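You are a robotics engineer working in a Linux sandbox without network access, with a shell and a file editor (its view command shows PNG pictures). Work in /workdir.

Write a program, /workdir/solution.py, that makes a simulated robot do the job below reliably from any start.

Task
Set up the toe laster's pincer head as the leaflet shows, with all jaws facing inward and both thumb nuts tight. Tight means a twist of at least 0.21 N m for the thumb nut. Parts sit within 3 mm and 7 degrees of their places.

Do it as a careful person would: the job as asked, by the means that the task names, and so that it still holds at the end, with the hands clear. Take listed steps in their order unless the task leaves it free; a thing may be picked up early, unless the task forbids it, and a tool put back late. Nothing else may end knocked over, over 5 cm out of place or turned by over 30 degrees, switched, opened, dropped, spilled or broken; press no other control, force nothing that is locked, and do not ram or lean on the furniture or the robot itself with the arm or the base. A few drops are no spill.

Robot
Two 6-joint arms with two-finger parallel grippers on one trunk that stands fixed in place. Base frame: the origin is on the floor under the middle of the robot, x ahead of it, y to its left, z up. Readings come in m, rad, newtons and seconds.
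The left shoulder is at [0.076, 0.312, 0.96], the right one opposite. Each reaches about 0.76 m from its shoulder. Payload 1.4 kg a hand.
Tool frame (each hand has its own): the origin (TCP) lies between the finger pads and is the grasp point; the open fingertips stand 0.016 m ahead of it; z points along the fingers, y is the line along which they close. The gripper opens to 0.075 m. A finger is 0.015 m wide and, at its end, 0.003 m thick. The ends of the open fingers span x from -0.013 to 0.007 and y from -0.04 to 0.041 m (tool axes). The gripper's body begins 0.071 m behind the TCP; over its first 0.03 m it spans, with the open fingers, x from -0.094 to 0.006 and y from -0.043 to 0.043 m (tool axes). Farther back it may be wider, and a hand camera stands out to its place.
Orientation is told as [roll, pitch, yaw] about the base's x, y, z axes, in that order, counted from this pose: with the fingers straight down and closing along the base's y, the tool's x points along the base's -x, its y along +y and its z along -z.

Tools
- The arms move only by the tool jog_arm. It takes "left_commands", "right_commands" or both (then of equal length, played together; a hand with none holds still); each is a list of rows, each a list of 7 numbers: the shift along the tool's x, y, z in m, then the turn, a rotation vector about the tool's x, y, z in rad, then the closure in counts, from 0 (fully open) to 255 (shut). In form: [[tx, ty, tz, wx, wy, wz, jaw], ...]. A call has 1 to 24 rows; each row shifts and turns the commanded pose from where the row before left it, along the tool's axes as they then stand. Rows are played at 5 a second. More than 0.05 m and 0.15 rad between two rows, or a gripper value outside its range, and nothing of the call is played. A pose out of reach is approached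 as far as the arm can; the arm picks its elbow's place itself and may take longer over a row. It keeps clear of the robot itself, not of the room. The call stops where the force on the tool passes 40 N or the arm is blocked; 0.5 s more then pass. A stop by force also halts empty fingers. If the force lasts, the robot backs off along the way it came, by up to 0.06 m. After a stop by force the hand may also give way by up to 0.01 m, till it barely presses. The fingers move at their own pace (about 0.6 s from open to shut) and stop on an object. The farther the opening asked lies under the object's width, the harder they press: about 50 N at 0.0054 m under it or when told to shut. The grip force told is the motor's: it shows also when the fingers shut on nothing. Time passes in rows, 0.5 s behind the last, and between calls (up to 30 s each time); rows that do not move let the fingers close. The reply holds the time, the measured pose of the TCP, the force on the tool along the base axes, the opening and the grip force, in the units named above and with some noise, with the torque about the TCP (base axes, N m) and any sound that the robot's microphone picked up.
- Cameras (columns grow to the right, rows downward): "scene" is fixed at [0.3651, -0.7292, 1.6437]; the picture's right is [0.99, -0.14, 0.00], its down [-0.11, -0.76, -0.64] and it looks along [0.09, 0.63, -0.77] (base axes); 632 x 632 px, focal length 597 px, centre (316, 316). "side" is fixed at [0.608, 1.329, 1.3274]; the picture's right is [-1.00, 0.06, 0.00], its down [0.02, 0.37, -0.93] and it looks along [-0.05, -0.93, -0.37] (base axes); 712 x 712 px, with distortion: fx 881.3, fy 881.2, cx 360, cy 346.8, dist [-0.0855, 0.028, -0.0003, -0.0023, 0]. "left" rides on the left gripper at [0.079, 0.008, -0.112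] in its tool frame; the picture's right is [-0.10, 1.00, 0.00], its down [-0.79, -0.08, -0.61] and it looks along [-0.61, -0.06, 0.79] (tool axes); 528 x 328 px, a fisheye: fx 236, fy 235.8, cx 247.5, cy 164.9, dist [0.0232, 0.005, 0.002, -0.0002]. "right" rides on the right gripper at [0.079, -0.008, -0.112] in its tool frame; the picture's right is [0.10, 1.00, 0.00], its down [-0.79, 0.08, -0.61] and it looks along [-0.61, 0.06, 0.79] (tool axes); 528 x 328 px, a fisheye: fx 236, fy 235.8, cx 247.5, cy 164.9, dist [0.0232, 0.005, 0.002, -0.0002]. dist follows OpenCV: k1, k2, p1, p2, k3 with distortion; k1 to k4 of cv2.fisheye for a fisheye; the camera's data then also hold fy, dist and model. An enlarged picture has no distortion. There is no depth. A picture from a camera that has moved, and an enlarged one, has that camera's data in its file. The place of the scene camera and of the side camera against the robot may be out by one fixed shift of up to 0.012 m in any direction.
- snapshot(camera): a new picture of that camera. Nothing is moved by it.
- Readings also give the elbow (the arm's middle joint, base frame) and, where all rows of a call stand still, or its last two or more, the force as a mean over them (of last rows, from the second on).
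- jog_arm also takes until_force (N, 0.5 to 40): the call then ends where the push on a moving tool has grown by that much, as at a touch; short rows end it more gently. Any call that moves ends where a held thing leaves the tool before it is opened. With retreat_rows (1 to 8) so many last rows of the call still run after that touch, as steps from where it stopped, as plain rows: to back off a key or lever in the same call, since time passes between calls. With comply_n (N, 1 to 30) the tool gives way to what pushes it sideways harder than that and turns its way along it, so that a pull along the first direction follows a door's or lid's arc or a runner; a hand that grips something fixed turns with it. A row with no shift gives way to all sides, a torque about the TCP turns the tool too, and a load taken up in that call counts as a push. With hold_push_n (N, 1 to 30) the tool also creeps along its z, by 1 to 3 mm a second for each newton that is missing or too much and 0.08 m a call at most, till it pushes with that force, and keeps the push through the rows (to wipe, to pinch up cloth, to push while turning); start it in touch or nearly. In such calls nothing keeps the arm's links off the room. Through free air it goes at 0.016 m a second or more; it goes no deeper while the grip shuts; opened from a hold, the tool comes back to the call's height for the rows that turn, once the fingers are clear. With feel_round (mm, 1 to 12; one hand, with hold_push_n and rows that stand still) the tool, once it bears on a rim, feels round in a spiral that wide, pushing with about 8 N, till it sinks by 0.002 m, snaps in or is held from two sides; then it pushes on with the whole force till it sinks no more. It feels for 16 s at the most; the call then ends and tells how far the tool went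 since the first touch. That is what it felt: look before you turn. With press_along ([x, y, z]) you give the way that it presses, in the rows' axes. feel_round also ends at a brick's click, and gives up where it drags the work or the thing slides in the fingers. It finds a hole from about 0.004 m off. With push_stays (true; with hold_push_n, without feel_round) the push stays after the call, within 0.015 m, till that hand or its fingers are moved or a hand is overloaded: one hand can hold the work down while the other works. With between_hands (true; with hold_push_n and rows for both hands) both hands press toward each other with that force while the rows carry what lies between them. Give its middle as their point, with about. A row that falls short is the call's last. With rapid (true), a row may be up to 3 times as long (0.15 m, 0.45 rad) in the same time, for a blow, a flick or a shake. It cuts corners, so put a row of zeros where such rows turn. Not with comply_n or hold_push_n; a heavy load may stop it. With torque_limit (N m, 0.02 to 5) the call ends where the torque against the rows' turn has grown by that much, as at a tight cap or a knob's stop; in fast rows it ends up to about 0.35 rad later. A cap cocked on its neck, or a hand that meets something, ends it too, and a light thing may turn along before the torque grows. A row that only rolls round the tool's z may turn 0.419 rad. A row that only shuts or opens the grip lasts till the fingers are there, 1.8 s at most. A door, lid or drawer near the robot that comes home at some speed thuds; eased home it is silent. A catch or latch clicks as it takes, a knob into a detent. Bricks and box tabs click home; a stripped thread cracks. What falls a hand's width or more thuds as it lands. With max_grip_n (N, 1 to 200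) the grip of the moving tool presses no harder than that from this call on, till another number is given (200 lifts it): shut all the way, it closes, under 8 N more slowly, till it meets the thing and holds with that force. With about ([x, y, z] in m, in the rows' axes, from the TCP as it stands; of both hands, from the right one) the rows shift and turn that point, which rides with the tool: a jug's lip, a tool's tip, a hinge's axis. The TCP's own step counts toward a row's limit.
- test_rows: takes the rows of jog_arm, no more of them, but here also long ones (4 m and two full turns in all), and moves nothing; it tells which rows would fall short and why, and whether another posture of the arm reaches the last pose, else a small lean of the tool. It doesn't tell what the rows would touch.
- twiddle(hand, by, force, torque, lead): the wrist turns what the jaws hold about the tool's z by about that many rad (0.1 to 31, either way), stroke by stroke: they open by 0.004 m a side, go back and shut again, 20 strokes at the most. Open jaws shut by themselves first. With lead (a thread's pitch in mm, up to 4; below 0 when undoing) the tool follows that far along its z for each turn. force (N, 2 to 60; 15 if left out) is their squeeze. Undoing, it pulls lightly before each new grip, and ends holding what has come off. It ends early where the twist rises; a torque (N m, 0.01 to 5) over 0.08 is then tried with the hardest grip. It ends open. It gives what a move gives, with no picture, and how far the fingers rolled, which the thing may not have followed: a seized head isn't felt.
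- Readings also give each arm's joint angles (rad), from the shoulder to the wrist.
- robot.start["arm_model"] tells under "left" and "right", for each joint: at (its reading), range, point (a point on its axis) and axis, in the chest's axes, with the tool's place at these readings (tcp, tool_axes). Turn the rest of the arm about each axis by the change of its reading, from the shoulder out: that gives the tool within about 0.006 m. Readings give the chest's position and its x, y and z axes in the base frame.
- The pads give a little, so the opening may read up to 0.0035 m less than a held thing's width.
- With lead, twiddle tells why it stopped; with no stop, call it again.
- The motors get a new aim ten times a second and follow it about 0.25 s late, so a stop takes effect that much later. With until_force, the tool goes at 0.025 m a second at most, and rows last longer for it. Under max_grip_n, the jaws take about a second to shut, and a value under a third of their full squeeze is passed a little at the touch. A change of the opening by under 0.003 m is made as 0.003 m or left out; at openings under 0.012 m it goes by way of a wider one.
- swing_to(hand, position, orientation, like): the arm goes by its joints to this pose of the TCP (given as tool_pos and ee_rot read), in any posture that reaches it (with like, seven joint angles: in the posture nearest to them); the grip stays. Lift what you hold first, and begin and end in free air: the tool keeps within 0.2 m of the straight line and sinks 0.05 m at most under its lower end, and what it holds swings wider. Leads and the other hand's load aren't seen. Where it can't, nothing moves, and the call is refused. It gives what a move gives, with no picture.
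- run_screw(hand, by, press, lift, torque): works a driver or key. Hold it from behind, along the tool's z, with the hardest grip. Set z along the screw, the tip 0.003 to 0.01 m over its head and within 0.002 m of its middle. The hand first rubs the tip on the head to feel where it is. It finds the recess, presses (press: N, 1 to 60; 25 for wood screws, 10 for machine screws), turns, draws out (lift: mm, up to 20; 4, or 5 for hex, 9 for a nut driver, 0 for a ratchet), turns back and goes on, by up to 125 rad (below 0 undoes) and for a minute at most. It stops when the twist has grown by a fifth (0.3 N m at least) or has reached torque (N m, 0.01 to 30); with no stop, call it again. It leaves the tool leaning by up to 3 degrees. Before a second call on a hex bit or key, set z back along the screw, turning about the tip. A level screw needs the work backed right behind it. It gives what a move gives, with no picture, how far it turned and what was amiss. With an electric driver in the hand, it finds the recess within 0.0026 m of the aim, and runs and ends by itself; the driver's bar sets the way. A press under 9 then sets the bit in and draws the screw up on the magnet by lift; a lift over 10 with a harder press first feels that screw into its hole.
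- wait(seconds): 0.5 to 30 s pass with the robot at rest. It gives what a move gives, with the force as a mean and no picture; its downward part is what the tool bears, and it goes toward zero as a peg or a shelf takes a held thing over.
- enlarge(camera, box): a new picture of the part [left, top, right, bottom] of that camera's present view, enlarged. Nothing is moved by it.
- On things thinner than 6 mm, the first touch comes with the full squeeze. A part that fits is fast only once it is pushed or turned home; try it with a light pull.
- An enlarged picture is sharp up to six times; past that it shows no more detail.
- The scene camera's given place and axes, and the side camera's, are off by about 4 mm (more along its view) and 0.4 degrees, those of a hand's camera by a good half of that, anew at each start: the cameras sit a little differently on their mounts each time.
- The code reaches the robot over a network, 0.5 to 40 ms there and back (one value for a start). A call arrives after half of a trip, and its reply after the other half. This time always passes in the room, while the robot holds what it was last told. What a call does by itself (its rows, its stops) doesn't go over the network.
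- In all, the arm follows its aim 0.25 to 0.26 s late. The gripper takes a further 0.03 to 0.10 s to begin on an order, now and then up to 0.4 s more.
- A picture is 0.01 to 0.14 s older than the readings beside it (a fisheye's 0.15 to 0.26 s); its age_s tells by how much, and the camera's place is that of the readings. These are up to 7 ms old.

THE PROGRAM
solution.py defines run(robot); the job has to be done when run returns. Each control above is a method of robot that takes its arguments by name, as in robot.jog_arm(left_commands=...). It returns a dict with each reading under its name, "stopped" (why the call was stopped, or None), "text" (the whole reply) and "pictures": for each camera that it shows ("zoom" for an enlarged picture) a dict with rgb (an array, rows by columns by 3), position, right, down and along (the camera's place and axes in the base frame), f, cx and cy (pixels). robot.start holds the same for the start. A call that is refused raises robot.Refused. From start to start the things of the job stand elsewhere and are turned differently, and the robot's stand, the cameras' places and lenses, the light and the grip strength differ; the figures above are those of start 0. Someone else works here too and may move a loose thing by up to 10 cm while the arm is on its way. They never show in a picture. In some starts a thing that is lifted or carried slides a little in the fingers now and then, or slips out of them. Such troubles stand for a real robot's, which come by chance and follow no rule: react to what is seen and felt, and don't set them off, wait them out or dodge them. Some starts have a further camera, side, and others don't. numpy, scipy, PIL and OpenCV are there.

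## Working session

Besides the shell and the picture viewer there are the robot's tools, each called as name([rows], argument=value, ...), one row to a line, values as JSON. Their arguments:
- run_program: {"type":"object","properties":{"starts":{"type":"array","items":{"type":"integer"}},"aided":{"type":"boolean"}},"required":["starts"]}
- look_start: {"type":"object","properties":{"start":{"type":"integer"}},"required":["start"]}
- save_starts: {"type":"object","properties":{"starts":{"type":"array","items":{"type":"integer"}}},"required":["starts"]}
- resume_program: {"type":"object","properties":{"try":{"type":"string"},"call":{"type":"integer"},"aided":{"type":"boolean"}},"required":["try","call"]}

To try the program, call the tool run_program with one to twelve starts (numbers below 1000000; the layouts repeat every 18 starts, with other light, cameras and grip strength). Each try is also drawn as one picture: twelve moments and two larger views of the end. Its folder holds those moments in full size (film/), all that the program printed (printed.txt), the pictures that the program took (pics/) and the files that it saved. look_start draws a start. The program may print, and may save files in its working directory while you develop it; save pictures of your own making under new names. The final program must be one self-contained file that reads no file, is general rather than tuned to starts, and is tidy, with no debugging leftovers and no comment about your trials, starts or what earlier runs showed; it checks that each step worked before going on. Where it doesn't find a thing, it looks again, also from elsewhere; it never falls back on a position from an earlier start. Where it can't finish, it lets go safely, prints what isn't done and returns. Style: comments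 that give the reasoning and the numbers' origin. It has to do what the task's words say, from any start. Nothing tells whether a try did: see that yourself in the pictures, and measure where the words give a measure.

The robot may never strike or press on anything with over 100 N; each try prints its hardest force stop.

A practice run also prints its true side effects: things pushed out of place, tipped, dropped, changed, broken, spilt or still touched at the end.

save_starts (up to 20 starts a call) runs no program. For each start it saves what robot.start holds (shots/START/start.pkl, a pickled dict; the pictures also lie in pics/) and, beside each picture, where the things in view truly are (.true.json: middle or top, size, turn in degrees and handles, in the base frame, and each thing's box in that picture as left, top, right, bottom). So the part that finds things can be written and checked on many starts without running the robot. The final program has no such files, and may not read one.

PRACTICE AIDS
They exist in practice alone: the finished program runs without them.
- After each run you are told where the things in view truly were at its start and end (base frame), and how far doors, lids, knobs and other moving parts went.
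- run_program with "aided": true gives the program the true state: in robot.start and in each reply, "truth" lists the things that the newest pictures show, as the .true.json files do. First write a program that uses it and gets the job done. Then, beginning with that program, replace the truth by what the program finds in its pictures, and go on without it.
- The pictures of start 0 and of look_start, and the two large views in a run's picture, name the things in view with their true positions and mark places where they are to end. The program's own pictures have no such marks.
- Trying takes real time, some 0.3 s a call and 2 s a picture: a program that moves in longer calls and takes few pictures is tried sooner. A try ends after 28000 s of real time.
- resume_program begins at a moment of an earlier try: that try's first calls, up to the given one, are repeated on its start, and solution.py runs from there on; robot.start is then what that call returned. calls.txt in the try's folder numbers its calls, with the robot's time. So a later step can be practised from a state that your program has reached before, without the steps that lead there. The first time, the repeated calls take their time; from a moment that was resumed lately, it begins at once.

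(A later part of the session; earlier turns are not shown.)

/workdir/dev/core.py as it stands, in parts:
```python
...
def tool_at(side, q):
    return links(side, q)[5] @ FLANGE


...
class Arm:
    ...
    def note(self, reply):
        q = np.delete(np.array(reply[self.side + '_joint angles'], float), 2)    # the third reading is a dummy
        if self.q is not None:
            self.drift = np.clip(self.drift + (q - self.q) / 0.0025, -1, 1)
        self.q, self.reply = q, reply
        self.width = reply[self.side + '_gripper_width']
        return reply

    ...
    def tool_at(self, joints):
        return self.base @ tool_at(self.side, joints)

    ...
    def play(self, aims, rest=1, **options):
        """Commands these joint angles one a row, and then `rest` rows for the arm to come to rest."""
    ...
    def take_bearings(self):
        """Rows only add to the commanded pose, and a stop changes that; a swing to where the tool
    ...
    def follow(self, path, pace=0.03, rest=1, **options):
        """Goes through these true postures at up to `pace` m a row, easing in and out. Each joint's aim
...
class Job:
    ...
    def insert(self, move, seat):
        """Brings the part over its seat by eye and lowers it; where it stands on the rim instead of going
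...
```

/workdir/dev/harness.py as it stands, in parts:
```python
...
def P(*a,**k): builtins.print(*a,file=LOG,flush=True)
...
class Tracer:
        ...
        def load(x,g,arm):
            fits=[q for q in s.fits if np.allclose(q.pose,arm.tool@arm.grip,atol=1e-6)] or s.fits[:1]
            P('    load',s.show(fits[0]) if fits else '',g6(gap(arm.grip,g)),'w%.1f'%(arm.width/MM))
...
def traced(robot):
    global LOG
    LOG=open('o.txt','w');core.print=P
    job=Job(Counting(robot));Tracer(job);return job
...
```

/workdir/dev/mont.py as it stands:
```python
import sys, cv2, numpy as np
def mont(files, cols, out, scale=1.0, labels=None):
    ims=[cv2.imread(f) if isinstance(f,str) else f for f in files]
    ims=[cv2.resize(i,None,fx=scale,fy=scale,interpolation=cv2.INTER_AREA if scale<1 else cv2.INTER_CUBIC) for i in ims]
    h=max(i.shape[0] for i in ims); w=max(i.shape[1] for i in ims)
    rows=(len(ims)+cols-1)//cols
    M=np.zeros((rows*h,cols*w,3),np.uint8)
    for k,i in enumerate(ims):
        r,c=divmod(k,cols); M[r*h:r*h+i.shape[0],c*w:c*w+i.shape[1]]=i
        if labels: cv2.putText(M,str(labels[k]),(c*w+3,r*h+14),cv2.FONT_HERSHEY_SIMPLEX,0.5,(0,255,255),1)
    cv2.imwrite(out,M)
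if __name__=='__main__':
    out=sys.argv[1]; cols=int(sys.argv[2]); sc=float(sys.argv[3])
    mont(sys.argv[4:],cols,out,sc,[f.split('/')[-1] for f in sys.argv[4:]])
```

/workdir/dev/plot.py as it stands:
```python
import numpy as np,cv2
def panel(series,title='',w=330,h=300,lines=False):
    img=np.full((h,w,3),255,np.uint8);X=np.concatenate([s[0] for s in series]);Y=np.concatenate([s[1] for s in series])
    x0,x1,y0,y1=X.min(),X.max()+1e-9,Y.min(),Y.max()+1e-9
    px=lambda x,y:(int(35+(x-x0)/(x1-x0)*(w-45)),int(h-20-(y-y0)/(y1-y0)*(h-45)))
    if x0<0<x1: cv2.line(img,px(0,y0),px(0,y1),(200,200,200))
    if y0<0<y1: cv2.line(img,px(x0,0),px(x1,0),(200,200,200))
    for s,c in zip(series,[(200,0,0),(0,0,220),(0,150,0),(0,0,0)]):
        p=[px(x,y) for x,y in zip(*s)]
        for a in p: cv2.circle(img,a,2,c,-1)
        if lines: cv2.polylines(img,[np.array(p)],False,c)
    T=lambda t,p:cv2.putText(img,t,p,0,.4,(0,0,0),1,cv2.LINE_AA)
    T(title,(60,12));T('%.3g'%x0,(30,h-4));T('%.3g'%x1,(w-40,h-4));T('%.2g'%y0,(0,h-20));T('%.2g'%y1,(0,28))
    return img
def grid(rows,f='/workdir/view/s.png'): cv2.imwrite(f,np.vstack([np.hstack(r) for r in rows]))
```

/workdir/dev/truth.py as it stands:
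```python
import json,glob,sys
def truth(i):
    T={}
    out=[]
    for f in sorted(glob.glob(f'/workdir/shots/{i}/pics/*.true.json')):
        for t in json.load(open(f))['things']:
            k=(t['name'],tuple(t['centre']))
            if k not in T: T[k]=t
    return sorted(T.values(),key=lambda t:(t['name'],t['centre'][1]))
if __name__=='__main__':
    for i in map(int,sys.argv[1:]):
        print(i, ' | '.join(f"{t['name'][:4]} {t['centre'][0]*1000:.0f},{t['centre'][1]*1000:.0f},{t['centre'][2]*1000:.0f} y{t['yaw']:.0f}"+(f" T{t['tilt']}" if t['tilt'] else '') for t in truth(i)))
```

View /workdir/view/s.png

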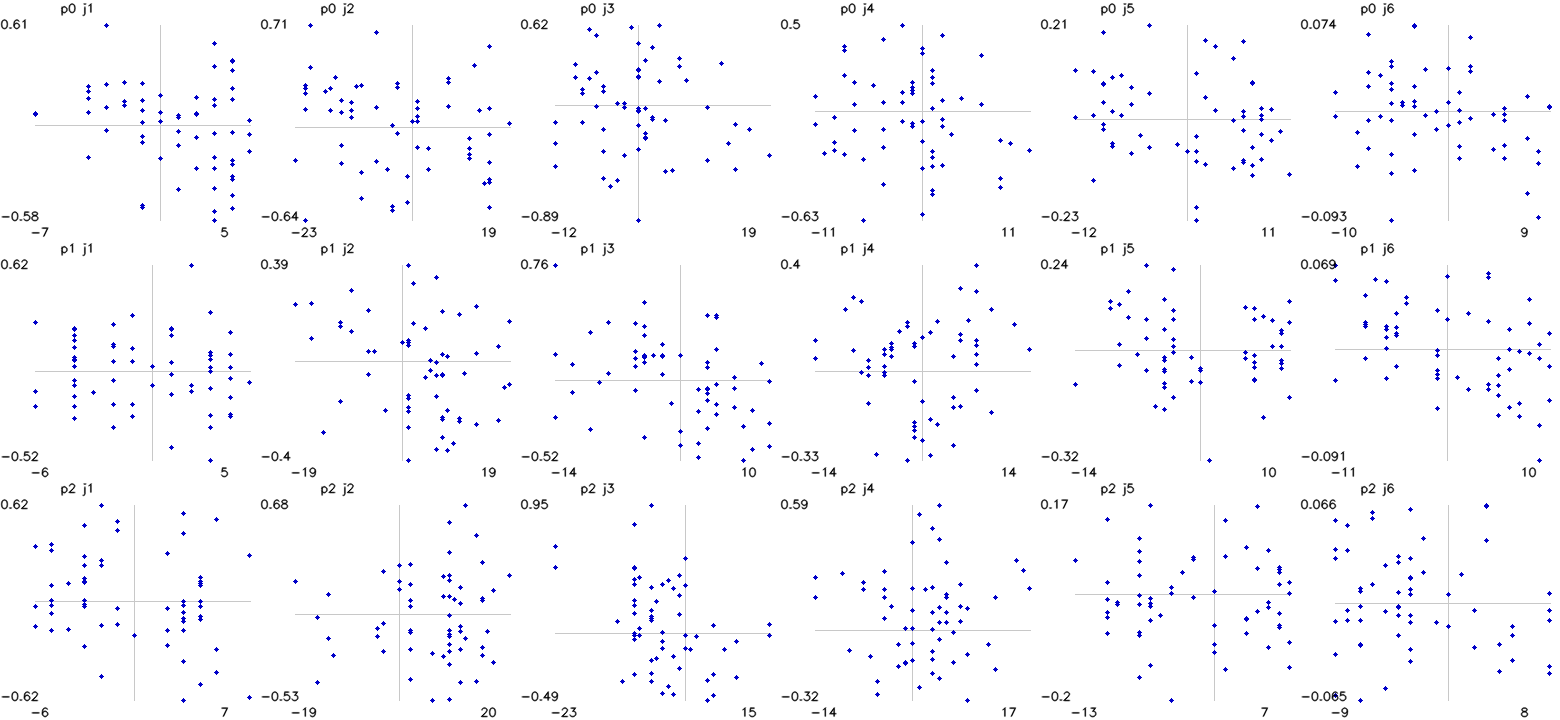

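```bash
cd /workdir/dev && cat > steps.py <<'EOF'
from util import *
D=pickle.load(open(sys.argv[1],'rb'))
f=lambda v:' '.join('%4.0f'%x for x in v*1000)
for p in (0,2):
    d=[x for x in D if x['p']==p];prev=d[1]
    print('      step aim                     | moved                         | aim-q after                   | later')
    for a,b in list(zip(d[2:],d[3:]))[:75]:
        if a['tag']=='step': print('S',f(a['aim']-prev['aim']),'|',f(b['q']-prev['q']),'|',f(b['aim']-b['q']),'|',f((b['q']-a['q'])[1:4]));prev=b
        if a['tag']=='zeros':
            if abs(a['q']-prev['q']).max()>.0025: print('Z',' '*29,'|',f(a['q']-prev['q']))
            prev=a
EOF
python3 steps.py ../runs/033_start6/D.pkl
```

```text
      step aim                     | moved                         | aim-q after                   | later
S    3  -24  -24    0   12  -24 |    2   -4  -30    5    5  -13 |    3  -20    6   -7    7  -10 |    0   -2   -2
S    0   -6    0   24    0   24 |    2   -3   -7   21    2    7 |    1  -23   13   -4    5    7 |    0   -2    0
S    0   24   24   -6    0    0 |    0    2   18    0    0    2 |    1   -1   19  -10    5    5 |    0    0    0
S  -24   24    3    0   12   24 |  -16    8   12   -2    9   25 |   -7   15   10   -8    8    4 |    0    0    0
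S    0   12    6    0    3  -24 |   -3   12   17   -8    0  -13 |   -4   15   -1    0   11   -7 |    0    0    0
S    0    0   24   -6    0    0 |    0    4    7    1    3    0 |   -4   11   16   -7    8   -7 |    2    1    1
S   24    6    0    0    0    6 |   15    2   14   -3    0    0 |    5   15    2   -4    8   -1 |    0    1    0
S    0  -12    0   -6    0  -12 |    0    0    4   -5    2   -8 |    5    3   -2   -5    6   -5 |    0    0    0
S    0    0    0    6    0    0 |    2    0    3   -2    0    0 |    3    3   -5    3    6   -5 |    0    0    0
S   12  -12  -12    6   -6    6 |   11   -2  -17   10   -2    1 |    4   -7   -0   -1    2    0 |    0    0    0
S    0  -12  -24   12    0    0 |    1   -2  -26   11    0    0 |    3  -17    2    0    2    0 |    0    0   -2
S    0    0  -24  -12  -24   -3 |   -1   -3  -16  -11  -12   -1 |    4  -14   -6   -1  -10   -2 |    0    0    0
S    0   12   -6  -24  -24   -3 |    0    1  -12  -17  -26    0 |    4   -3   -0   -8   -8   -5 |    0   -3    0
S    0    0   12    0    0   -6 |    0    0   12   -7   -2   -7 |    4   -3   -0   -1   -6   -4 |    0    0    0
S    0   24    0   -6   24    0 |    1    2    0   -9   12    0 |    3   19   -0    2    6   -4 |    0    0    0
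S    0   -6    0   -3   -6   -3 |    0    2    2   -3   -1   -2 |    3   11   -2    2    1   -5 |    2    0    0
S    0  -12    0    0    0    0 |   -1   -2   -2    3    0   -2 |    4    1   -0   -1    1   -3 |    0    0    0
S    0    0   12  -12  -12    0 |    1    2    7   -7   -7    0 |    3   -1    5   -6   -4   -3 |    2    2    0
S   24   -3  -24    6   12  -12 |   23    0  -33    9    1  -12 |    4   -4   14   -9    7   -3 |    2    0    0
S    0   -3   24  -12   12    0 |    0    0   26  -12    9    0 |    4   -7   12   -9   10   -3 |    0    0    0
S    0   -3    0    0  -24    0 |    2    0    5   -2   -9    0 |    2  -10    7   -7   -5   -3 |    0    0   -2
S   -6   -6    6   24    0   -6 |   -4   -2    9   16    2   -4 |    0  -14    4    1   -7   -5 |    0    0    0
S   -3    0    0   24   24    0 |   -1    0    3   14   11    0 |   -2  -14    1   11    6   -5 |    0    0    0
S    0    0    6    3  -12    0 |    0   -2    6   15   -2    0 |   -2  -12    1   -1   -4   -5 |    0   -1    0
S    3  -12   -6  -24   12   12 |    1   -3    0  -14    2    2 |    0  -21   -5  -11    6    5 |   -2   -1    0
S  -12    0    3    0    0   -6 |   -8    0   -2   -5    0   -2 |   -4  -21   -0   -6    6    1 |    0    0    0
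S    6    0   24   -6  -12   24 |    3  -10   31  -10   -2   18 |   -1  -11   -7   -2   -4    7 |    0    0    0
S    0  -12  -24    3   -6  -24 |    0   -2  -31    1   -4   -9 |   -1  -21   -0   -0   -6   -8 |    2    0    0
S   -3    0    0   12   -3    0 |    0   -5    3    4    0   -2 |   -4  -16   -3    8   -9   -6 |    0    0    0
S    0    0    0   -6    0    0 |   -2    0    0    0   -1    0 |   -2  -16   -3    2   -8   -6 |   -1    0    0
S    3   12    0  -12    0   -6 |    2    1    2  -11    1   -5 |   -1   -5   -5    1   -9   -7 |    1    0    0
S    6   -6    6    0    0    0 |    4    0    4    0    0    0 |    1  -10   -3    1   -9   -7 |    0    2    0
      step aim                     | moved                         | aim-q after                   | later
S   24    0   12   -6   -3   -3 |   19    0   14   -9   -1    0 |    3    2   -2    3   -2   -3 |    0    0    2
S    0    0    0  -12    0    0 |    0    0    0   -2    0    0 |    3    2   -2   -7   -2   -3 |    0    0    0
S    6   24   12    0    0    0 |    7   10    3   -5    1    0 |    2   16    7   -2   -3   -3 |    0    0    0
S  -12    3    6   12    6  -12 |   -5    4   19    3    0   -6 |   -5   15   -6    7    3   -9 |    2    0    1
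S    0    0  -12    0    0    0 |    0    3  -10    4    0   -1 |   -5   12   -8    3    3   -8 |    0    0    0
S    0    0  -24    0    0    0 |   -2    0  -26    2    0    0 |   -3   12   -6    1    3   -8 |    0    0   -1
S    3   -3    6    3   24   -3 |    2    0    0    1   20   -4 |   -2    9    0    3    7   -7 |    0    0    0
S  -24    3    0    0  -24   -6 |  -21    6   -5    4   -7   -7 |   -5    6    5   -1  -10   -6 |    0    0    0
S    0    0    3    0    0    0 |    0    0    7    0    0    0 |   -5    6    1   -1  -10   -6 |    0    0    0
S   12    3   24   -3   24    3 |    3    0   31   -7    8    0 |    4    9   -6    3    6   -3 |    0    0    0
S    0    0    6    0    0    0 |    0    0    9   -2    0    0 |    4    9   -9    5    6   -3 |    0    2    0
S    0    0   -6   -3    0    0 |    0    0   -6    2    0    0 |    4    9   -9    0    6   -3 |    0    0    0
S    3    3    3    3   -6  -12 |    2    1    0   -2   -1   -8 |    5   11   -6    5    1   -7 |    0    0    0
S    0    0   -3    0    0    0 |    0    0    0    0    0   -2 |    5   11   -9    5    1   -5 |    0    0    0
S    0    0    0   24    0    0 |    2    0    0   12    1    2 |    3   11   -9   17    0   -7 |    0    0    0
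S   -6    6  -24    0    0   -6 |   -2    2  -24   13    0   -6 |   -1   15   -9    4    0   -7 |    0    0    0
S    0    0    3    0   -6    6 |    0    0    0    0   -1    2 |   -1   15   -6    4   -5   -3 |    0    0    0
S    0   -3    0    0  -24    0 |    0    2   -2    0  -16    0 |   -1   10   -4    4  -13   -3 |    2    0    0
S   24   -3  -24   12  -12   -6 |   19   -2   -5    0  -18    0 |    4    9  -23   16   -7   -9 |    0    0   -1
S    0  -12   -3  -12  -12    0 |    2    0  -21    6  -10   -3 |    2   -3   -5   -3   -9   -6 |    0    0    0
S   -6  -12    0  -24    0    6 |   -2   -2   -5  -18    0    0 |   -2  -13   -0   -9   -9    0 |    0    0    0
S   12   24   24   12    3   -6 |    6    2    9    7    0   -2 |    4    9   15   -4   -6   -4 |    0    0    0
S    0    0    0   24    0    0 |    0    0   10   16    0    0 |    4    9    5    4   -6   -4 |    0    0    7
S    0  -12    0    3    0    0 |    1    0    0    8   -2   -2 |    3   -3    5   -1   -4   -2 |    0    0    0
S  -24  -12   -3  -24    0   12 |  -15    0   -2  -20    0    7 |   -6  -15    4   -5   -4    3 |    0    0    0
S    0   -6   -3    0   24    0 |    0   -2   -1    1   14    2 |   -6  -19    2   -6    6    1 |    0    0    0
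S    3    0    0    6    0    0 |    0   -7    3   -3    0    2 |   -3  -12   -1    3    6   -1 |    0    0    0
S    0   12    0  -24    6    6 |    0    0    0   -7    5    0 |   -3    0   -1  -14    7    5 |    0    0    0
S    0    0  -24   -3    0   -3 |    0    0  -21   -7    2    0 |   -3    0   -4  -10    5    2 |    0   -2    0
S    0   24    0    0    0    0 |    0    4    2  -12    0    0 |   -3   20   -6    2    5    2 |    0    0    0
S   -6    0   -3   -6  -12    6 |   -4    3    0    0    0    0 |   -5   17   -9   -4   -7    8 |    0    0    0
S    0   -3   24  -12   12    0 |   -2    0   19  -14    0    5 |   -3   14   -4   -2    5    3 |    0    0    0
```

```bash
cd /workdir/dev && cat > ../solution.py <<'EOF'
import os,sys
os.environ['OMP_NUM_THREADS']=os.environ['OPENBLAS_NUM_THREADS']='1'
sys.path.insert(0,'/workdir/dev')
from harness import *
import harness,pickle
def run(robot):
    job=traced(robot);arm=job.arms[1];D=[]
    def rec(tag,pi):
        r=arm.reply;D.append(dict(tag=tag,p=pi,aim=arm.aim.copy(),q=arm.q.copy(),t=r['time'],pos=np.array(r['right_tool_pos']),rot=np.array(r['right_ee_rot'])))
    arm.take_bearings()
    for pi,q in enumerate(([-0.6,.85,0.98,1.10,1.58,-0.49],[-0.6,.6,1.2,1.0,1.0,0.4])):
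        q=np.array(q)
        arm.follow(np.array([q]),0.04);arm.lost=True;arm.take_bearings()
        base=arm.aim.copy()
        for variant in ('plain','tiny','dither','split','big'):
            rng=np.random.default_rng(2)
            arm.play([base],1);rec('at',pi)
            for k in range(36):
                aim=arm.aim.copy();m=rng.random(6)<(.3 if k%3 else .8);m[rng.integers(1,4)]=True
                step=rng.choice([-1,1],6)*rng.choice([3,6,12,24],6)/1000
                step=np.where(abs(aim+step-base)>.04,-step,step)*m
                new=aim+step;e=np.array([0,0,0,0,0,1.])
                arm.play({'plain':[new],'tiny':[new+e*1e-4,new,new+e*1e-4,new],'dither':[new+e*.003,new,new+e*.003,new],'split':np.linspace(aim,new,5)[1:],
                   'big':[new+e*.03,new]}[variant],0);rec(variant,pi)
    pickle.dump(D,open('D.pkl','wb'))
EOF
cat > steps2.py <<'EOF'
from util import *
D=pickle.load(open(sys.argv[1],'rb'))
f=lambda v:' '.join('%4.0f'%x for x in v*1000)
tags=[t for t in dict.fromkeys(x['tag'] for x in D) if t!='at']
for p in sorted({x['p'] for x in D}):
    cols=[[(b['aim']-a['aim'],b['aim']-b['q']) for a,b in zip(D,D[1:]) if b['p']==p and b['tag']==t] for t in tags]
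    print(tags)
    for k in range(len(cols[0])): print(f(cols[0][k][0][1:4]),'||',' |'.join(f(c[k][1][1:4]) for c in cols))
    print('std           ','||',' |'.join(f(np.std([x[1][1:4] for x in c],0)) for c in cols))
EOF
```

```text
(no output)
```

run_program(starts=[6], aided=true)

```text
start 6: the program ran to its end; ended at 426 s after 375 calls; force stops 0; side effects: none; picture: runs/034_start6/film.png
truly, at the start (base frame, m): toe pincer middle [0.431, -0.367, 0.777], turned -175.0 degrees; corner pincer middle [0.62, 0.032, 0.777], turned -117.0 degrees; corner pincer middle [0.521, -0.361, 0.777], turned -93.0 degrees; side pincer middle [0.342, 0.239, 0.783], turned -75.0 degrees; side pincer middle [0.33, -0.369, 0.783], turned -93.0 degrees; side pincer middle [0.365, 0.15, 0.783], turned -75.0 degrees; side pincer middle [0.377, 0.106, 0.783], turned -75.0 degrees; insole pad middle [0.469, 0.011, 0.75], turned 88.0 degrees; last guide middle [0.429, -0.617, 0.759], turned -88.0 degrees; wiper plate middle [0.6, 0.178, 0.745], turned -173.0 degrees; wiper plate middle [0.522, -0.498, 0.745], turned 88.0 degrees; thumb nut middle [0.687, -0.097, 0.748], turned -123.0 degrees; thumb nut middle [0.341, -0.141, 0.748], turned -38.0 degrees; pincer holder middle [0.332, -0.425, 0.75], turned -93.0 degrees; pincer holder middle [0.364, 0.174, 0.75], turned -75.0 degrees
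truly, at the end (base frame, m): toe pincer middle [0.431, -0.367, 0.777], turned -175.0 degrees; corner pincer middle [0.62, 0.032, 0.777], turned -117.0 degrees; corner pincer middle [0.521, -0.361, 0.777], turned -93.0 degrees; side pincer middle [0.342, 0.239, 0.783], turned -75.0 degrees; side pincer middle [0.33, -0.369, 0.783], turned -93.0 degrees; side pincer middle [0.365, 0.15, 0.783], turned -75.0 degrees; side pincer middle [0.377, 0.106, 0.783], turned -75.0 degrees; insole pad middle [0.469, 0.011, 0.75], turned 88.0 degrees; last guide middle [0.429, -0.617, 0.759], turned -88.0 degrees; wiper plate middle [0.6, 0.178, 0.745], turned -173.0 degrees; wiper plate middle [0.522, -0.498, 0.745], turned 88.0 degrees; thumb nut middle [0.687, -0.097, 0.748], turned -123.0 degrees; thumb nut middle [0.341, -0.141, 0.748], turned -38.0 degrees; pincer holder middle [0.332, -0.425, 0.75], turned -93.0 degrees; pincer holder middle [0.364, 0.174, 0.75], turned -75.0 degrees
```

```bash
cd /workdir/dev && python3 steps2.py ../runs/034_start6/D.pkl
```

```text
['plain', 'tiny', 'dither', 'split', 'big']
   6    0    6 ||    6    4    3 |  13  -12   10 |  15  -12   11 |  18  -19   13 |  15   -7    6
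   0  -24    0 ||    6    1    1 |   4   -3   -3 |  10   -5    3 |  18  -24   10 |  10  -13    8
   0    6  -12 ||    6    7   -9 |   4    0   -1 |  10   -2   -4 |  18  -21   10 |  10   -6    3
   3    6   -3 ||    9    6   -5 |   7    4   -4 |  11   -8    2 |  20  -24   12 |  13   -1    0
   0    0    6 ||    7   -1    2 |   7    4    1 |  11   -8    8 |  16  -17   11 |  13   -1    2
  24    3   12 ||   16    2    4 |   9    2   -1 |  21  -11   11 |  24  -14   14 |  14   -9   13
   0    6   -6 ||   12    8   -2 |   9    6   -7 |  19   -6    5 |  16  -10    5 |  11   -8    7
  -3    0   -3 ||    9    6   -5 |   6    1   -3 |  16   -8    2 |  11  -12    4 |   9  -13    7
 -12    0   24 ||   -1    1    7 |  -6  -13   15 |   4   -8    3 |   1  -17   15 |  -3  -15   19
   0    3   -6 ||   -1   -5    4 |  -6  -10    8 |   4   -5   -3 |   1  -14    9 |  -3  -12   13
   0   12    0 ||   -1    2    1 |  -6    0    2 |   2   -7    4 |   1  -12    6 |  -3   -7    4
 -24  -12   -3 ||  -23   -0   -2 | -22   -7   -2 | -11  -26   12 | -16  -14    3 | -22  -17    3
   6   24   12 ||  -19   12    6 | -12   -6    4 |  -7   -4   15 |  -9    0   10 |  -9  -11   10
  -6    0    0 ||  -23   12   -4 | -16   -4    1 | -13   -6   13 | -13    0    4 | -11  -18   11
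   0  -24    0 ||  -22   -9   -3 | -15  -10    1 |  -9  -21    4 | -11  -10    3 |  -9  -26   11
 -12    0    6 ||  -28    9   -2 | -23   -7    3 | -16  -21   10 | -18  -14   12 | -13  -24   14
   3   24    0 ||  -18   10   -2 | -11   -7    7 |  -6  -18   10 | -10   -7   10 | -10   -6    7
 -24  -24  -24 ||  -18  -12  -10 | -18  -17   -1 | -11  -24    7 | -21  -12   -5 | -18  -23   -1
  24  -12   -3 ||    4   -8   -3 |   6  -24    3 |  13  -26    6 |   3  -22    4 |   6  -24    4
  -3    0    0 ||    1   -7   -4 |   3  -19    3 |  10  -14    4 |  -0  -15    4 |   3  -24    8
  -3    0    0 ||   -2   -5   -4 |  -0  -15    4 |   7  -14    4 |  -3  -14    4 |  -0  -24    8
  24   -6  -24 ||   17   -7   -6 |  17  -11   -6 |   8   -2  -13 |  12  -11   -9 |  21  -28    8
  -3   -6    3 ||   11   -6    1 |  11   -5   -4 |   5   -8   -1 |   9  -13   -1 |  16  -24   10
   0    6  -24 ||    7    3   -6 |   9    1   -7 |   5   -7   -4 |   7  -14   -2 |  16  -20    5
 -24    6    6 ||  -15   -1    0 | -12   -3    2 | -15  -10    2 |  -6  -26   18 |  -5  -24   14
   0    6    0 ||  -10   -9    6 | -13   -6    2 |  -8  -13    4 |  -6  -20   14 |  -3  -25   13
   0    6    0 ||  -10   -2   -1 | -12   -0    2 |  -8  -17    9 |  -8  -12   14 |  -5  -19   13
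   0    3   -6 ||  -12    3   -6 | -12    5   -4 |  -8  -16    3 |  -8   -9    7 |  -3  -27   15
  24   24   12 ||   11  -15   10 |  11   -9    5 |  14  -22   13 |  14  -15   15 |  19  -16   17
   0    0   -3 ||   11  -15    7 |  11   -9    2 |  14  -16    9 |  14  -18   12 |  14  -20   14
  -6  -24    3 ||    5   -6    1 |   5   -0   -4 |  10  -27   10 |  10  -14    8 |  10  -25   15
   6    0    0 ||    9   -2   -4 |   9   -4   -1 |  16  -25   10 |  14  -16    8 |  16  -23   15
  -3    0   24 ||    6   -2    8 |   6  -11   18 |  13  -16    9 |  11  -13   11 |  13  -16    9
  -3  -12  -24 ||    3   -9   -6 |   5  -12    1 |  10  -23    1 |   6  -14    1 |  10  -21    1
  -6    0   24 ||   -3   -9    9 |  -1  -11    9 |   4  -12   13 |  -0  -14   16 |   4  -19   16
   0    6   -3 ||   -1   -8   10 |  -1   -5    5 |   4  -17   10 |  -0   -8   12 |   4  -15   13
std            ||   12    7    5 |  11    7    6 |  10    7    6 |  12    6    6 |  11    8    5
['plain', 'tiny', 'dither', 'split', 'big']
   6    0    6 ||    6   -2    6 |  11   -2   10 |   9    5   10 |  11    1   10 |  15    8   -8
   0  -24    0 ||    4  -17    6 |  11  -17    8 |   4   -5    1 |   8   -5   -1 |  15   -9   -8
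   0    6  -12 ||    4   -4   -4 |  11  -11   -2 |   4    3   -6 |   6    6  -13 |  15   -1  -11
   3    6   -3 ||    7    2   -7 |  14   -5   -2 |   7    7   -3 |   9    7   -5 |  16    3  -10
   0    0    6 ||    9   -2    1 |  14   -5    4 |   7    2    4 |   9    7   -3 |  16    3   -3
  24    3   12 ||   14    1   -1 |  14   -4    9 |  19   -2   15 |  14    5    4 |  17    3    1
   0    6   -6 ||    3   11  -12 |  14   -0    3 |  17   -2    9 |  14    9   -2 |  15    5   -4
  -3    0   -3 ||    2    7   -5 |  11   -2    4 |  12   -2    2 |  11    7   -5 |  12    5   -7
 -12    0   24 ||  -10    2   -0 |  -1   -2    9 |   2   -5   12 |  -1   -3    3 |   0   -0   -2
   0    3   -6 ||  -10    5   -6 |  -1    1    3 |   0   -2    6 |  -1   -0    1 |   2    3   -8
   0   12    0 ||  -10   12   -4 |  -1   10    1 |   2    1    6 |  -1   -8    4 |   0   12   -8
 -24  -12   -3 ||  -27    1   -7 | -24    1   -6 | -20   -7   -4 | -20   -2   -4 | -17    3  -11
   6   24   12 ||  -16   17   -2 | -16    4    8 | -14   15   -2 | -11   11   -1 | -12   20   -9
  -6    0    0 ||  -22   17   -2 | -20    4    3 | -20   15   -4 | -17   10   -1 | -15   15   -9
   0  -24    0 ||  -18    3   -9 | -15  -11    3 | -17    1   -7 | -17   -0   -4 | -13   -0  -13
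 -12    0    6 ||  -20    3   -3 | -20   -7    5 | -23    1   -3 | -23   12   -8 | -15    1  -12
   3   24    0 ||  -17   17   -7 | -15    4    2 | -13   -1   -0 | -15   15   -8 | -10   11  -12
 -24  -24  -24 ||  -25   -0  -17 | -18   -9   -3 | -11  -14    2 | -15   -6  -10 |  -8   -0  -13
  24  -12   -3 ||   -3   -5  -15 |   4  -11   -4 |   9   -4   -1 |   8   -5   -8 |  16   -5  -13
  -3    0    0 ||   -4   10  -15 |   1    2   -4 |   8   -4    1 |   5   -5   -9 |  12   -4   -9
  -3    0    0 ||   -7   10  -13 |  -2    5   -6 |   5   -2    1 |   2   -2   -8 |  10   -0   -9
  24   -6  -24 ||   12    4  -18 |  10    4  -11 |  12   -4   -9 |  12    1  -16 |  20   -6  -16
  -3   -6    3 ||    5   -2   -9 |   7   -2   -8 |   9   -5   -2 |  10   -5   -6 |  12    5  -15
   0    6  -24 ||    5    4   -5 |   7    6  -14 |   7    1  -18 |  10    1   -7 |  12    4  -11
 -24    6    6 ||  -17   12   -5 | -17   10   -8 | -15    7   -8 | -14    9   -3 | -12   12  -12
   0    6    0 ||  -15    9   -1 | -15    9   -8 | -12   -1    1 |  -8   -1    2 |  -8    9  -10
   0    6    0 ||  -15   14   -3 | -14    3   -5 | -12    5    1 |  -3  -11    4 |  -8    7   -8
   0    3   -6 ||  -14    8   -5 | -14    6  -11 | -12    4   -4 |  -3   -6   -2 |  -8    8  -11
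  24   24   12 ||    9    7    7 |   9   -3   -4 |  10    6    7 |  10   16   -4 |  14    2   -6
   0    0   -3 ||    9    7    2 |   5    2   -7 |  10    4    4 |  10   16   -7 |  14    4  -10
  -6  -24    3 ||    1   -1   -0 |   1   -4   -2 |   4   -8    5 |   4   -4   -4 |   3    6  -11
   6    0    0 ||    7   -1   -0 |   7   -4   -2 |   7    4   -2 |  10   -1   -6 |  10    6   -9
  -3    0   24 ||    4   -1   10 |   2    3    1 |   4    6   -3 |   7    1    4 |   7    6   -4
  -3  -12  -24 ||    1   -6   -9 |  -1   -1  -16 |   1   -2  -13 |   4   -1  -18 |   4    3  -14
  -6    0   24 ||   -3   -6   11 |  -7   -1    4 |  -5   -2   11 |  -2   -1   -1 |  -2    3   -4
   0    6   -3 ||   -5   -0    8 |  -7    5    1 |  -5    4    3 |  -2    7  -11 |  -2    9   -7
std            ||   11    7    7 |  12    6    7 |  11    6    7 |  11    7    6 |  11    6    4
```

```bash
cd /workdir/dev && cat > ../solution.py <<'EOF'
import os,sys
os.environ['OMP_NUM_THREADS']=os.environ['OPENBLAS_NUM_THREADS']='1'
sys.path.insert(0,'/workdir/dev')
from harness import *
import harness,pickle
def run(robot):
    job=traced(robot);arm=job.arms[1];D=[]
    def rec(tag,pi):
        r=arm.reply;D.append(dict(tag=tag,p=pi,aim=arm.aim.copy(),q=arm.q.copy(),t=r['time'],pos=np.array(r['right_tool_pos']),rot=np.array(r['right_ee_rot'])))
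    def swing(q):
        T=tool_at('right',q);turn=Rotation.from_matrix(T[:3,:3]@DOWN).as_euler('xyz')
        arm.note(job.robot.swing_to(hand='right',position=T[:3,3].tolist(),orientation=turn.tolist(),like=np.insert(q,2,0).tolist()));arm.aim=q.copy()
    arm.take_bearings()
    show=lambda r:harness.P({k:v for k,v in r.items() if k not in('truth','pictures','text')},r['text'][:900])
    show(arm.reply)
    show(job.robot.test_rows(right_commands=[[0.0123,0,0,0,0,0,0]]));show(job.robot.test_rows(right_commands=[[-0.6,0,0,0,0,0,0]]))
    for pi,q in enumerate(([-0.6,.85,0.98,1.10,1.58,-0.49],[-0.6,.6,1.2,1.0,1.0,0.4])):
        q=np.array(q)
        arm.follow(np.array([q]),0.04)
        base=q
        for variant in ('swing','plain','swing2','rebase'):
            rng=np.random.default_rng(2)
            swing(base);rec('at',pi)
            for k in range(36):
                aim=arm.aim.copy();m=rng.random(6)<(.3 if k%3 else .8);m[rng.integers(1,4)]=True
                step=rng.choice([-1,1],6)*rng.choice([3,6,12,24],6)/1000
                step=np.where(abs(aim+step-base)>.04,-step,step)*m
                new=aim+step
                if variant[0]=='s': swing(new)
                else:
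                    if variant=='rebase': swing(aim)
                    arm.play([new],0)
                rec(variant,pi)
    show(arm.reply)
    pickle.dump(D,open('D.pkl','wb'))
EOF
```

```text
(no output)
```

run_program(starts=[6], aided=true)

```text
start 6: the program ran to its end; ended at 278 s after 373 calls; force stops 0; side effects: none; picture: runs/035_start6/film.png
truly, at the start (base frame, m): toe pincer middle [0.431, -0.367, 0.777], turned -175.0 degrees; corner pincer middle [0.62, 0.032, 0.777], turned -117.0 degrees; corner pincer middle [0.521, -0.361, 0.777], turned -93.0 degrees; side pincer middle [0.342, 0.239, 0.783], turned -75.0 degrees; side pincer middle [0.33, -0.369, 0.783], turned -93.0 degrees; side pincer middle [0.365, 0.15, 0.783], turned -75.0 degrees; side pincer middle [0.377, 0.106, 0.783], turned -75.0 degrees; insole pad middle [0.469, 0.011, 0.75], turned 88.0 degrees; last guide middle [0.429, -0.617, 0.759], turned -88.0 degrees; wiper plate middle [0.6, 0.178, 0.745], turned -173.0 degrees; wiper plate middle [0.522, -0.498, 0.745], turned 88.0 degrees; thumb nut middle [0.687, -0.097, 0.748], turned -123.0 degrees; thumb nut middle [0.341, -0.141, 0.748], turned -38.0 degrees; pincer holder middle [0.332, -0.425, 0.75], turned -93.0 degrees; pincer holder middle [0.364, 0.174, 0.75], turned -75.0 degrees
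truly, at the end (base frame, m): toe pincer middle [0.431, -0.367, 0.777], turned -175.0 degrees; corner pincer middle [0.62, 0.032, 0.777], turned -117.0 degrees; corner pincer middle [0.521, -0.361, 0.777], turned -93.0 degrees; side pincer middle [0.342, 0.239, 0.783], turned -75.0 degrees; side pincer middle [0.33, -0.369, 0.783], turned -93.0 degrees; side pincer middle [0.365, 0.15, 0.783], turned -75.0 degrees; side pincer middle [0.377, 0.106, 0.783], turned -75.0 degrees; insole pad middle [0.469, 0.011, 0.75], turned 88.0 degrees; last guide middle [0.429, -0.617, 0.759], turned -88.0 degrees; wiper plate middle [0.6, 0.178, 0.745], turned -173.0 degrees; wiper plate middle [0.522, -0.498, 0.745], turned 88.0 degrees; thumb nut middle [0.687, -0.097, 0.748], turned -123.0 degrees; thumb nut middle [0.341, -0.141, 0.748], turned -38.0 degrees; pincer holder middle [0.332, -0.425, 0.75], turned -93.0 degrees; pincer holder middle [0.364, 0.174, 0.75], turned -75.0 degrees
```

```bash
cd /workdir/dev && python3 steps2.py ../runs/035_start6/D.pkl; cut -c1-700 ../runs/035_start6/o.txt | head -50; sed -n 5,12p ../runs/035_start6/calls.txt
```

```text
['swing', 'plain', 'swing2', 'rebase']
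   6    0    6 ||   16   -6   10 |   8    6   -4 |  10   -3    1 |   8    6    3
   0  -24    0 ||   10   -4   -2 |  -1    8  -13 |   6   -7   -1 |  10  -11    1
   0    6  -12 ||    8    6   -6 |  -1   14  -16 |   6    4  -11 |   8   -8    3
   3    6   -3 ||    9   -8    0 |   2    5   -7 |   7  -11    4 |  11   -1   -2
   0    0    6 ||   11   -6    8 |   2    5   -1 |   7  -11    6 |  11   -4    3
  24    3   12 ||   19   -1    8 |  19   -3    8 |  21  -10   15 |  16   -3    6
   0    6   -6 ||    9    5   -2 |  17   -4    2 |  12   -4    7 |  16    0    0
  -3    0   -3 ||    6    1   -1 |  13   -2   -3 |   7    1    0 |  13   -2   -1
 -12    0   24 ||   -5    1   10 |  -1   -7   10 |  -5   -7   12 |  -1   -7    5
   0    3   -6 ||   -6    3    3 |  -1   -4    4 |  -5   -4    1 |   1   -3    1
   0   12    0 ||   -5    6    3 |  -1    6    1 |  -5    6    1 |   1    9   -3
 -24  -12   -3 ||  -18   -8    3 | -22   -1   -4 | -22   -4    1 | -23    6   -9
   6   24   12 ||  -12   13    1 | -14   13   -6 | -16    2    6 | -16    4    3
  -6    0    0 ||  -18   13   -2 | -20   13   -4 | -22    4    1 | -20    4    0
   0  -24    0 ||  -16  -11    1 | -18    8   -4 | -20   -8    1 | -16  -10   -2
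 -12    0    6 ||  -23   -4    4 | -27    8    0 | -20   -3    6 | -21    1    2
   3   24    0 ||  -11    0    6 | -24   16   -1 | -11   -7    7 | -17    0    2
 -24  -24  -24 ||  -23  -10   -3 | -29   11  -15 | -18  -11    1 | -23   10  -12
  24  -12   -3 ||    1   -6   -2 |  -5   -1   -8 |   6  -13   -1 |   1   -4   -6
  -3    0    0 ||   -2    3   -4 |  -6   -1   -8 |   3   -2   -1 |  -2   -4   -6
  -3    0    0 ||   -5    1    1 |  -9    1   -4 |   0   -4    3 |  -5   -2   -6
  24   -6  -24 ||   15   -5   -9 |  13   -5  -14 |   8    7  -18 |   8   11  -21
  -3   -6    3 ||   14  -11   -6 |  10   -9   -9 |   5    1  -13 |   5    3   -6
   0    6  -24 ||   10    2   -9 |   9    4  -18 |   5    4   -5 |   5   -5    0
 -24    6    6 ||  -15    6   -1 | -14   13  -13 | -19    6   -1 | -17    3   -1
   0    6    0 ||  -15    0    1 | -14   14  -12 | -19    7   -1 | -14   -3    1
   0    6    0 ||  -14   -1    2 | -15   -1   -3 | -15   -4    2 | -14    3    1
   0    3   -6 ||  -14    0    0 | -15    9  -11 | -15   -1   -4 | -12    6   -4
  24   24   12 ||    9    2    8 |   7   16   -2 |   7    5    7 |   9   14    3
   0    0   -3 ||    9   -5    5 |   7   10   -5 |   7    5    4 |   9    2    0
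  -6  -24    3 ||    3   -7    3 |   3   -3   -4 |   3   -5    0 |   4    2    0
   6    0    0 ||    5    6   -6 |   7   -3   -4 |   7   -5   -2 |  10   -0    0
  -3    0   24 ||    2   -0   11 |   6   -1    4 |   1    2   -1 |   7   -0    8
  -3  -12  -24 ||   -1   -8    5 |   1   -6   -6 |  -2   -3   -9 |   4   -5  -11
  -6    0   24 ||   -5   -6    8 |  -3    4   -1 |  -7   -3    6 |  -2   -1    3
   0    6   -3 ||   -7   -2    5 |  -3   12   -6 |  -8    3    3 |  -2    5    0
std            ||   12    6    5 |  12    7    6 |  12    6    6 |  12    6    6
['swing', 'plain', 'swing2', 'rebase']
   6    0    6 ||    6    1    4 |  11    3    2 |  13    4    4 |  14    1   11
   0  -24    0 ||    6  -16    6 |  11  -20    2 |   7   -6    1 |  13  -11    8
   0    6  -12 ||    6   -5   -6 |  11  -10   -4 |   6    0  -11 |  11   -5   -3
   3    6   -3 ||    9    1   -6 |  14   -4   -6 |   9    5   -4 |  14   -1    0
   0    0    6 ||    9   -1   -1 |  10   -4    0 |  10    1    0 |  12   -2    6
  24    3   12 ||   15    1    7 |  22  -10   11 |  12    1    4 |  17   -5    7
   0    6   -6 ||   15    7    1 |  20   -6    6 |  12    7   -2 |  10    1   -1
  -3    0   -3 ||   12    3   -2 |  16   -6    3 |   9   -2    2 |   7    1   -4
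 -12    0   24 ||    2   -2   19 |   5   -6    5 |  -3   -4   12 |  -3   -2   15
   0    3   -6 ||    0    1    9 |   5   -3   -1 |  -2   -1    6 |  -3    3   -1
   0   12    0 ||    0   11   -0 |   5    9   -1 |  -3    9    4 |  -3    4   -3
 -24  -12   -3 ||  -20   -1   -1 | -19   -3   -4 | -24   -3    3 | -26   -6   -8
   6   24   12 ||  -16   13    4 | -13    9    6 | -14    2    9 |  -7   -5    2
  -6    0    0 ||  -15    1    4 | -19    9    2 | -19    2    6 | -12   -5    1
   0  -24    0 ||  -13   -4   -1 | -13  -15    6 | -15   -4    1 | -12  -10    2
 -12    0    6 ||  -18   -4    5 | -24   -3    2 | -20   -4    5 | -20   -6    5
   3   24    0 ||  -14   13    5 | -19    8    2 | -14    8    3 | -14    4    0
 -24  -24  -24 ||  -20  -10   -9 | -20  -10  -10 | -20   -6   -9 | -15  -18   -7
  24  -12   -3 ||    2  -18   -3 |   4  -18   -3 |   4  -15    1 |   7   -9   -8
  -3    0    0 ||   -1  -15   -5 |   1   -4   -3 |   1   -9    1 |   6   -2   -8
  -3    0    0 ||   -4   -6   -3 |  -2   -2   -1 |  -2   -4    1 |   1    6  -10
  24   -6  -24 ||   11   -3  -18 |  20   -8   -9 |  13   -7  -13 |  15   -0   -9
  -3   -6    3 ||    7   -6   -6 |  12  -13   -5 |   7   -4  -10 |  12   -6   -8
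   0    6  -24 ||    7   -0   -9 |  14   -7   -4 |   7    2  -15 |  12   -0  -16
 -24    6    6 ||  -16    6   -3 | -10    1   -2 | -16   10   -7 | -12    8  -10
   0    6    0 ||  -16    7   -3 | -10    2    2 | -16    9   -5 | -12    5  -10
   0    6    0 ||  -14    1    0 | -10    1    2 | -14    1   -2 | -12    1   -2
   0    3   -6 ||  -16    2   -4 | -10    4   -4 | -14   -0   -6 | -12    2   -6
  24   24   12 ||    8    4    4 |  14   -7    8 |   7    2   -1 |  10   14    1
   0    0   -3 ||    8    4    1 |  12   -7    0 |   8    2   -4 |  10    9   -2
  -6  -24    3 ||    2  -15    4 |   6   -5   -3 |   2  -15    3 |   4   -7   -1
   6    0    0 ||    8  -12    4 |  12   -5   -3 |   8  -12    1 |  10   -7   -1
  -3    0   24 ||    4   -3    0 |   9   -5    2 |   5   -7   11 |   7   -7   11
  -3  -12  -24 ||    2  -10   -6 |   6   -6  -11 |   2  -12   -4 |   4  -10   -4
  -6    0   24 ||   -4   -8    7 |   2   -6    9 |  -4  -12   11 |  -2   -8   11
   0    6   -3 ||   -4   -0    3 |   0   -0    4 |  -4   -4    3 |  -2   -2    3
std            ||   11    8    6 |  13    7    5 |  11    7    6 |  11    6    7
{'stopped': None, 'time': 0.8, 'left_tool_pos': [0.2709, 0.4489, 1.0016], 'left_ee_rot': [0.005, 0.002, 0.002], 'left_force': [-0.1, 0.1, -0.7], 'left_torque': [-0.02, 0.0, -0.02], 'left_gripper_width': 0.0751, 'left_finger_force': 0.1, 'left_joint angles': [-0.527, 0.089, 0.0, 1.648, 1.403, 1.576, -0.525], 'left_elbow': [0.0972, 0.3219, 1.2229], 'right_tool_pos': [0.2526, -0.471, 1.0013], 'right_ee_rot': [-0.011, 0.0, -0.004], 'right_force': [-0.2, -0.2, 0.7], 'right_torque': [0.0, 0.01, -0.02], 'right_gripper_width': 0.0751, 'right_finger_force': 0.1, 'right_joint angles': [-0.621, 0.073, 0.0, 1.665, 1.398, 1.58, -0.618], 'right_elbow': [0.092, -0.3229, 1.2229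], 'chest position': [0.0, -0.
left_tool_pos: [0.2709, 0.4489, 1.0016]
left_ee_rot: [0.005, 0.002, 0.002]
left_force: [-0.1, 0.1, -0.7]
left_torque: [-0.02, 0.0, -0.02]
left_gripper_width: 0.0751
left_finger_force: 0.1
left_joint angles: [-0.527, 0.089, 0.0, 1.648, 1.403, 1.576, -0.525]
left_elbow: [0.0972, 0.3219, 1.2229]
right_tool_pos: [0.2526, -0.471, 1.0013]
right_ee_rot: [-0.011, 0.0, -0.004]
right_force: [-0.2, -0.2, 0.7]
right_torque: [0.0, 0.01, -0.02]
right_gripper_width: 0.0751
right_finger_force: 0.1
right_joint angles: [-0.621, 0.073, 0.0, 1.665, 1.398, 1.58, -0.618]
right_elbow: [0.092, -0.3229, 1.2229]
chest position: [0.0, -0.0001, 0.9601]
chest axes: [[1.0, 0.0, 0.0], [0.0, 1.0, 0.0], [0.0, 0.0, 1.0]]
{'stopped': None, 'every row is in reach': ''} every row is in reach
{'stopped': None, 'right hand would fall short': 'row 1 (row 1: joint 4 at its end (1 is at the shoulder); short by 0.472 m and 0.0 rad; no clear posture reaches the last pose from here)'} right hand would fall short: row 1 (row 1: joint 4 at its end (1 is at the shoulder); short by 0.472 m and 0.0 rad; no clear posture reaches the last pose from here)
{'stopped': None, 'time': 278.0, 'left_tool_pos': [0.2709, 0.449, 1.0017], 'left_ee_rot': [0.005, 0.002, 0.002], 'left_force': [0.6, -1.2, 0.6], 'left_torque': [0.02, -0.05, 0.01], 'left_gripper_width': 0.0751, 'left_finger_force': 0.1, 'left_joint angles': [-0.527, 0.089, 0.0, 1.648, 1.403, 1.576, -0.525], 'left_elbow': [0.0972, 0.3219, 1.2229], 'right_tool_pos': [0.4954, -0.4641, 0.9799], 'right_ee_rot': [0.663, -0.127, -0.921], 'right_force': [-1.2, 1.9, -1.2], 'right_torque': [-0.01, 0.01, 0.02], 'right_gripper_width': 0.0751, 'right_finger_force': 0.1, 'right_joint angles': [-0.59, 0.59, 0.0, 1.199, 0.991, 0.99, 0.396], 'right_elbow': [0.1991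, -0.393, 1.1792], "right joints allow a turn
left_tool_pos: [0.2709, 0.449, 1.0017]
left_ee_rot: [0.005, 0.002, 0.002]
left_force: [0.6, -1.2, 0.6]
left_torque: [0.02, -0.05, 0.01]
left_gripper_width: 0.0751
left_finger_force: 0.1
left_joint angles: [-0.527, 0.089, 0.0, 1.648, 1.403, 1.576, -0.525]
left_elbow: [0.0972, 0.3219, 1.2229]
right_tool_pos: [0.4954, -0.4641, 0.9799]
right_ee_rot: [0.663, -0.127, -0.921]
right_force: [-1.2, 1.9, -1.2]
right_torque: [-0.01, 0.01, 0.02]
right_gripper_width: 0.0751
right_finger_force: 0.1
right_joint angles: [-0.59, 0.59, 0.0, 1.199, 0.991, 0.99, 0.396]
right_elbow: [0.1991, -0.393, 1.1792]
right joints allow a turn about the tool's z of: [1.571, -2.443]
chest position: [0.0, -0.0001, 0.9601]
chest axes: [[1.0, 0.0, 0.0], [0.0, 1.0, 0.0], [0.0, 0.0, 1.0]]
5 4.1 s swing_to
6 4.8 s swing_to
7 5.6 s swing_to
8 6.3 s swing_to
9 7.0 s swing_to
10 7.8 s swing_to
11 8.5 s swing_to
12 9.2 s swing_to
```

```bash
cd /workdir/dev && cat > steps3.py <<'EOF'
from util import *
from plot import *
D=pickle.load(open('../runs/035_start6/D.pkl','rb'));rows=[]
for p in (0,1):
    pr=[(a,b) for a,b in zip(D,D[1:]) if b['p']==p and b['tag'][0]=='s']
    E=np.array([b['aim']-a['q'] for a,b in pr])*1000;S=np.array([b['aim']-a['aim'] for a,b in pr])*1000;M=np.array([b['q']-a['q'] for a,b in pr])*1000
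    rows.append([panel([(E[abs(S[:,j])>0,j],M[abs(S[:,j])>0,j]),(E[S[:,j]==0,j],M[S[:,j]==0,j])],'p%d j%d moved vs err'%(p,j+1),390,380) for j in (1,2,3,4)])
    for j in (2,3):
        X=np.c_[E,M[:,[1,5-j]],np.ones(len(E))];c=np.linalg.lstsq(X,M[:,j],rcond=None)[0];print(p,j+1,c.round(2),np.std(X@c-M[:,j]))
        X=np.c_[E[:,j],np.ones(len(E))];c=np.linalg.lstsq(X,M[:,j],rcond=None)[0];print('   ',c.round(2),np.std(X@c-M[:,j]))
grid(rows)
EOF
python3 steps3.py
```

```text
0 3 [-0.06  0.08  0.72  0.52  0.01  0.08 -0.31 -0.69  0.65] 3.557262820299512
    [0.74 1.11] 4.826238513983137
0 4 [-0.09 -0.06  0.26  0.7  -0.03  0.09  0.26 -0.43 -0.68] 2.815646280854399
    [ 0.65 -0.79] 3.917079891931505
1 3 [-0.05  0.03  0.54  0.35 -0.03  0.12 -0.1  -0.54  0.97] 3.213763495424305
    [0.52 0.95] 3.657970243621417
1 4 [-0.11 -0.02  0.2   0.59 -0.03  0.12  0.11 -0.34  0.21] 2.5677594775566903
    [ 0.55 -0.08] 3.10134507900132
```

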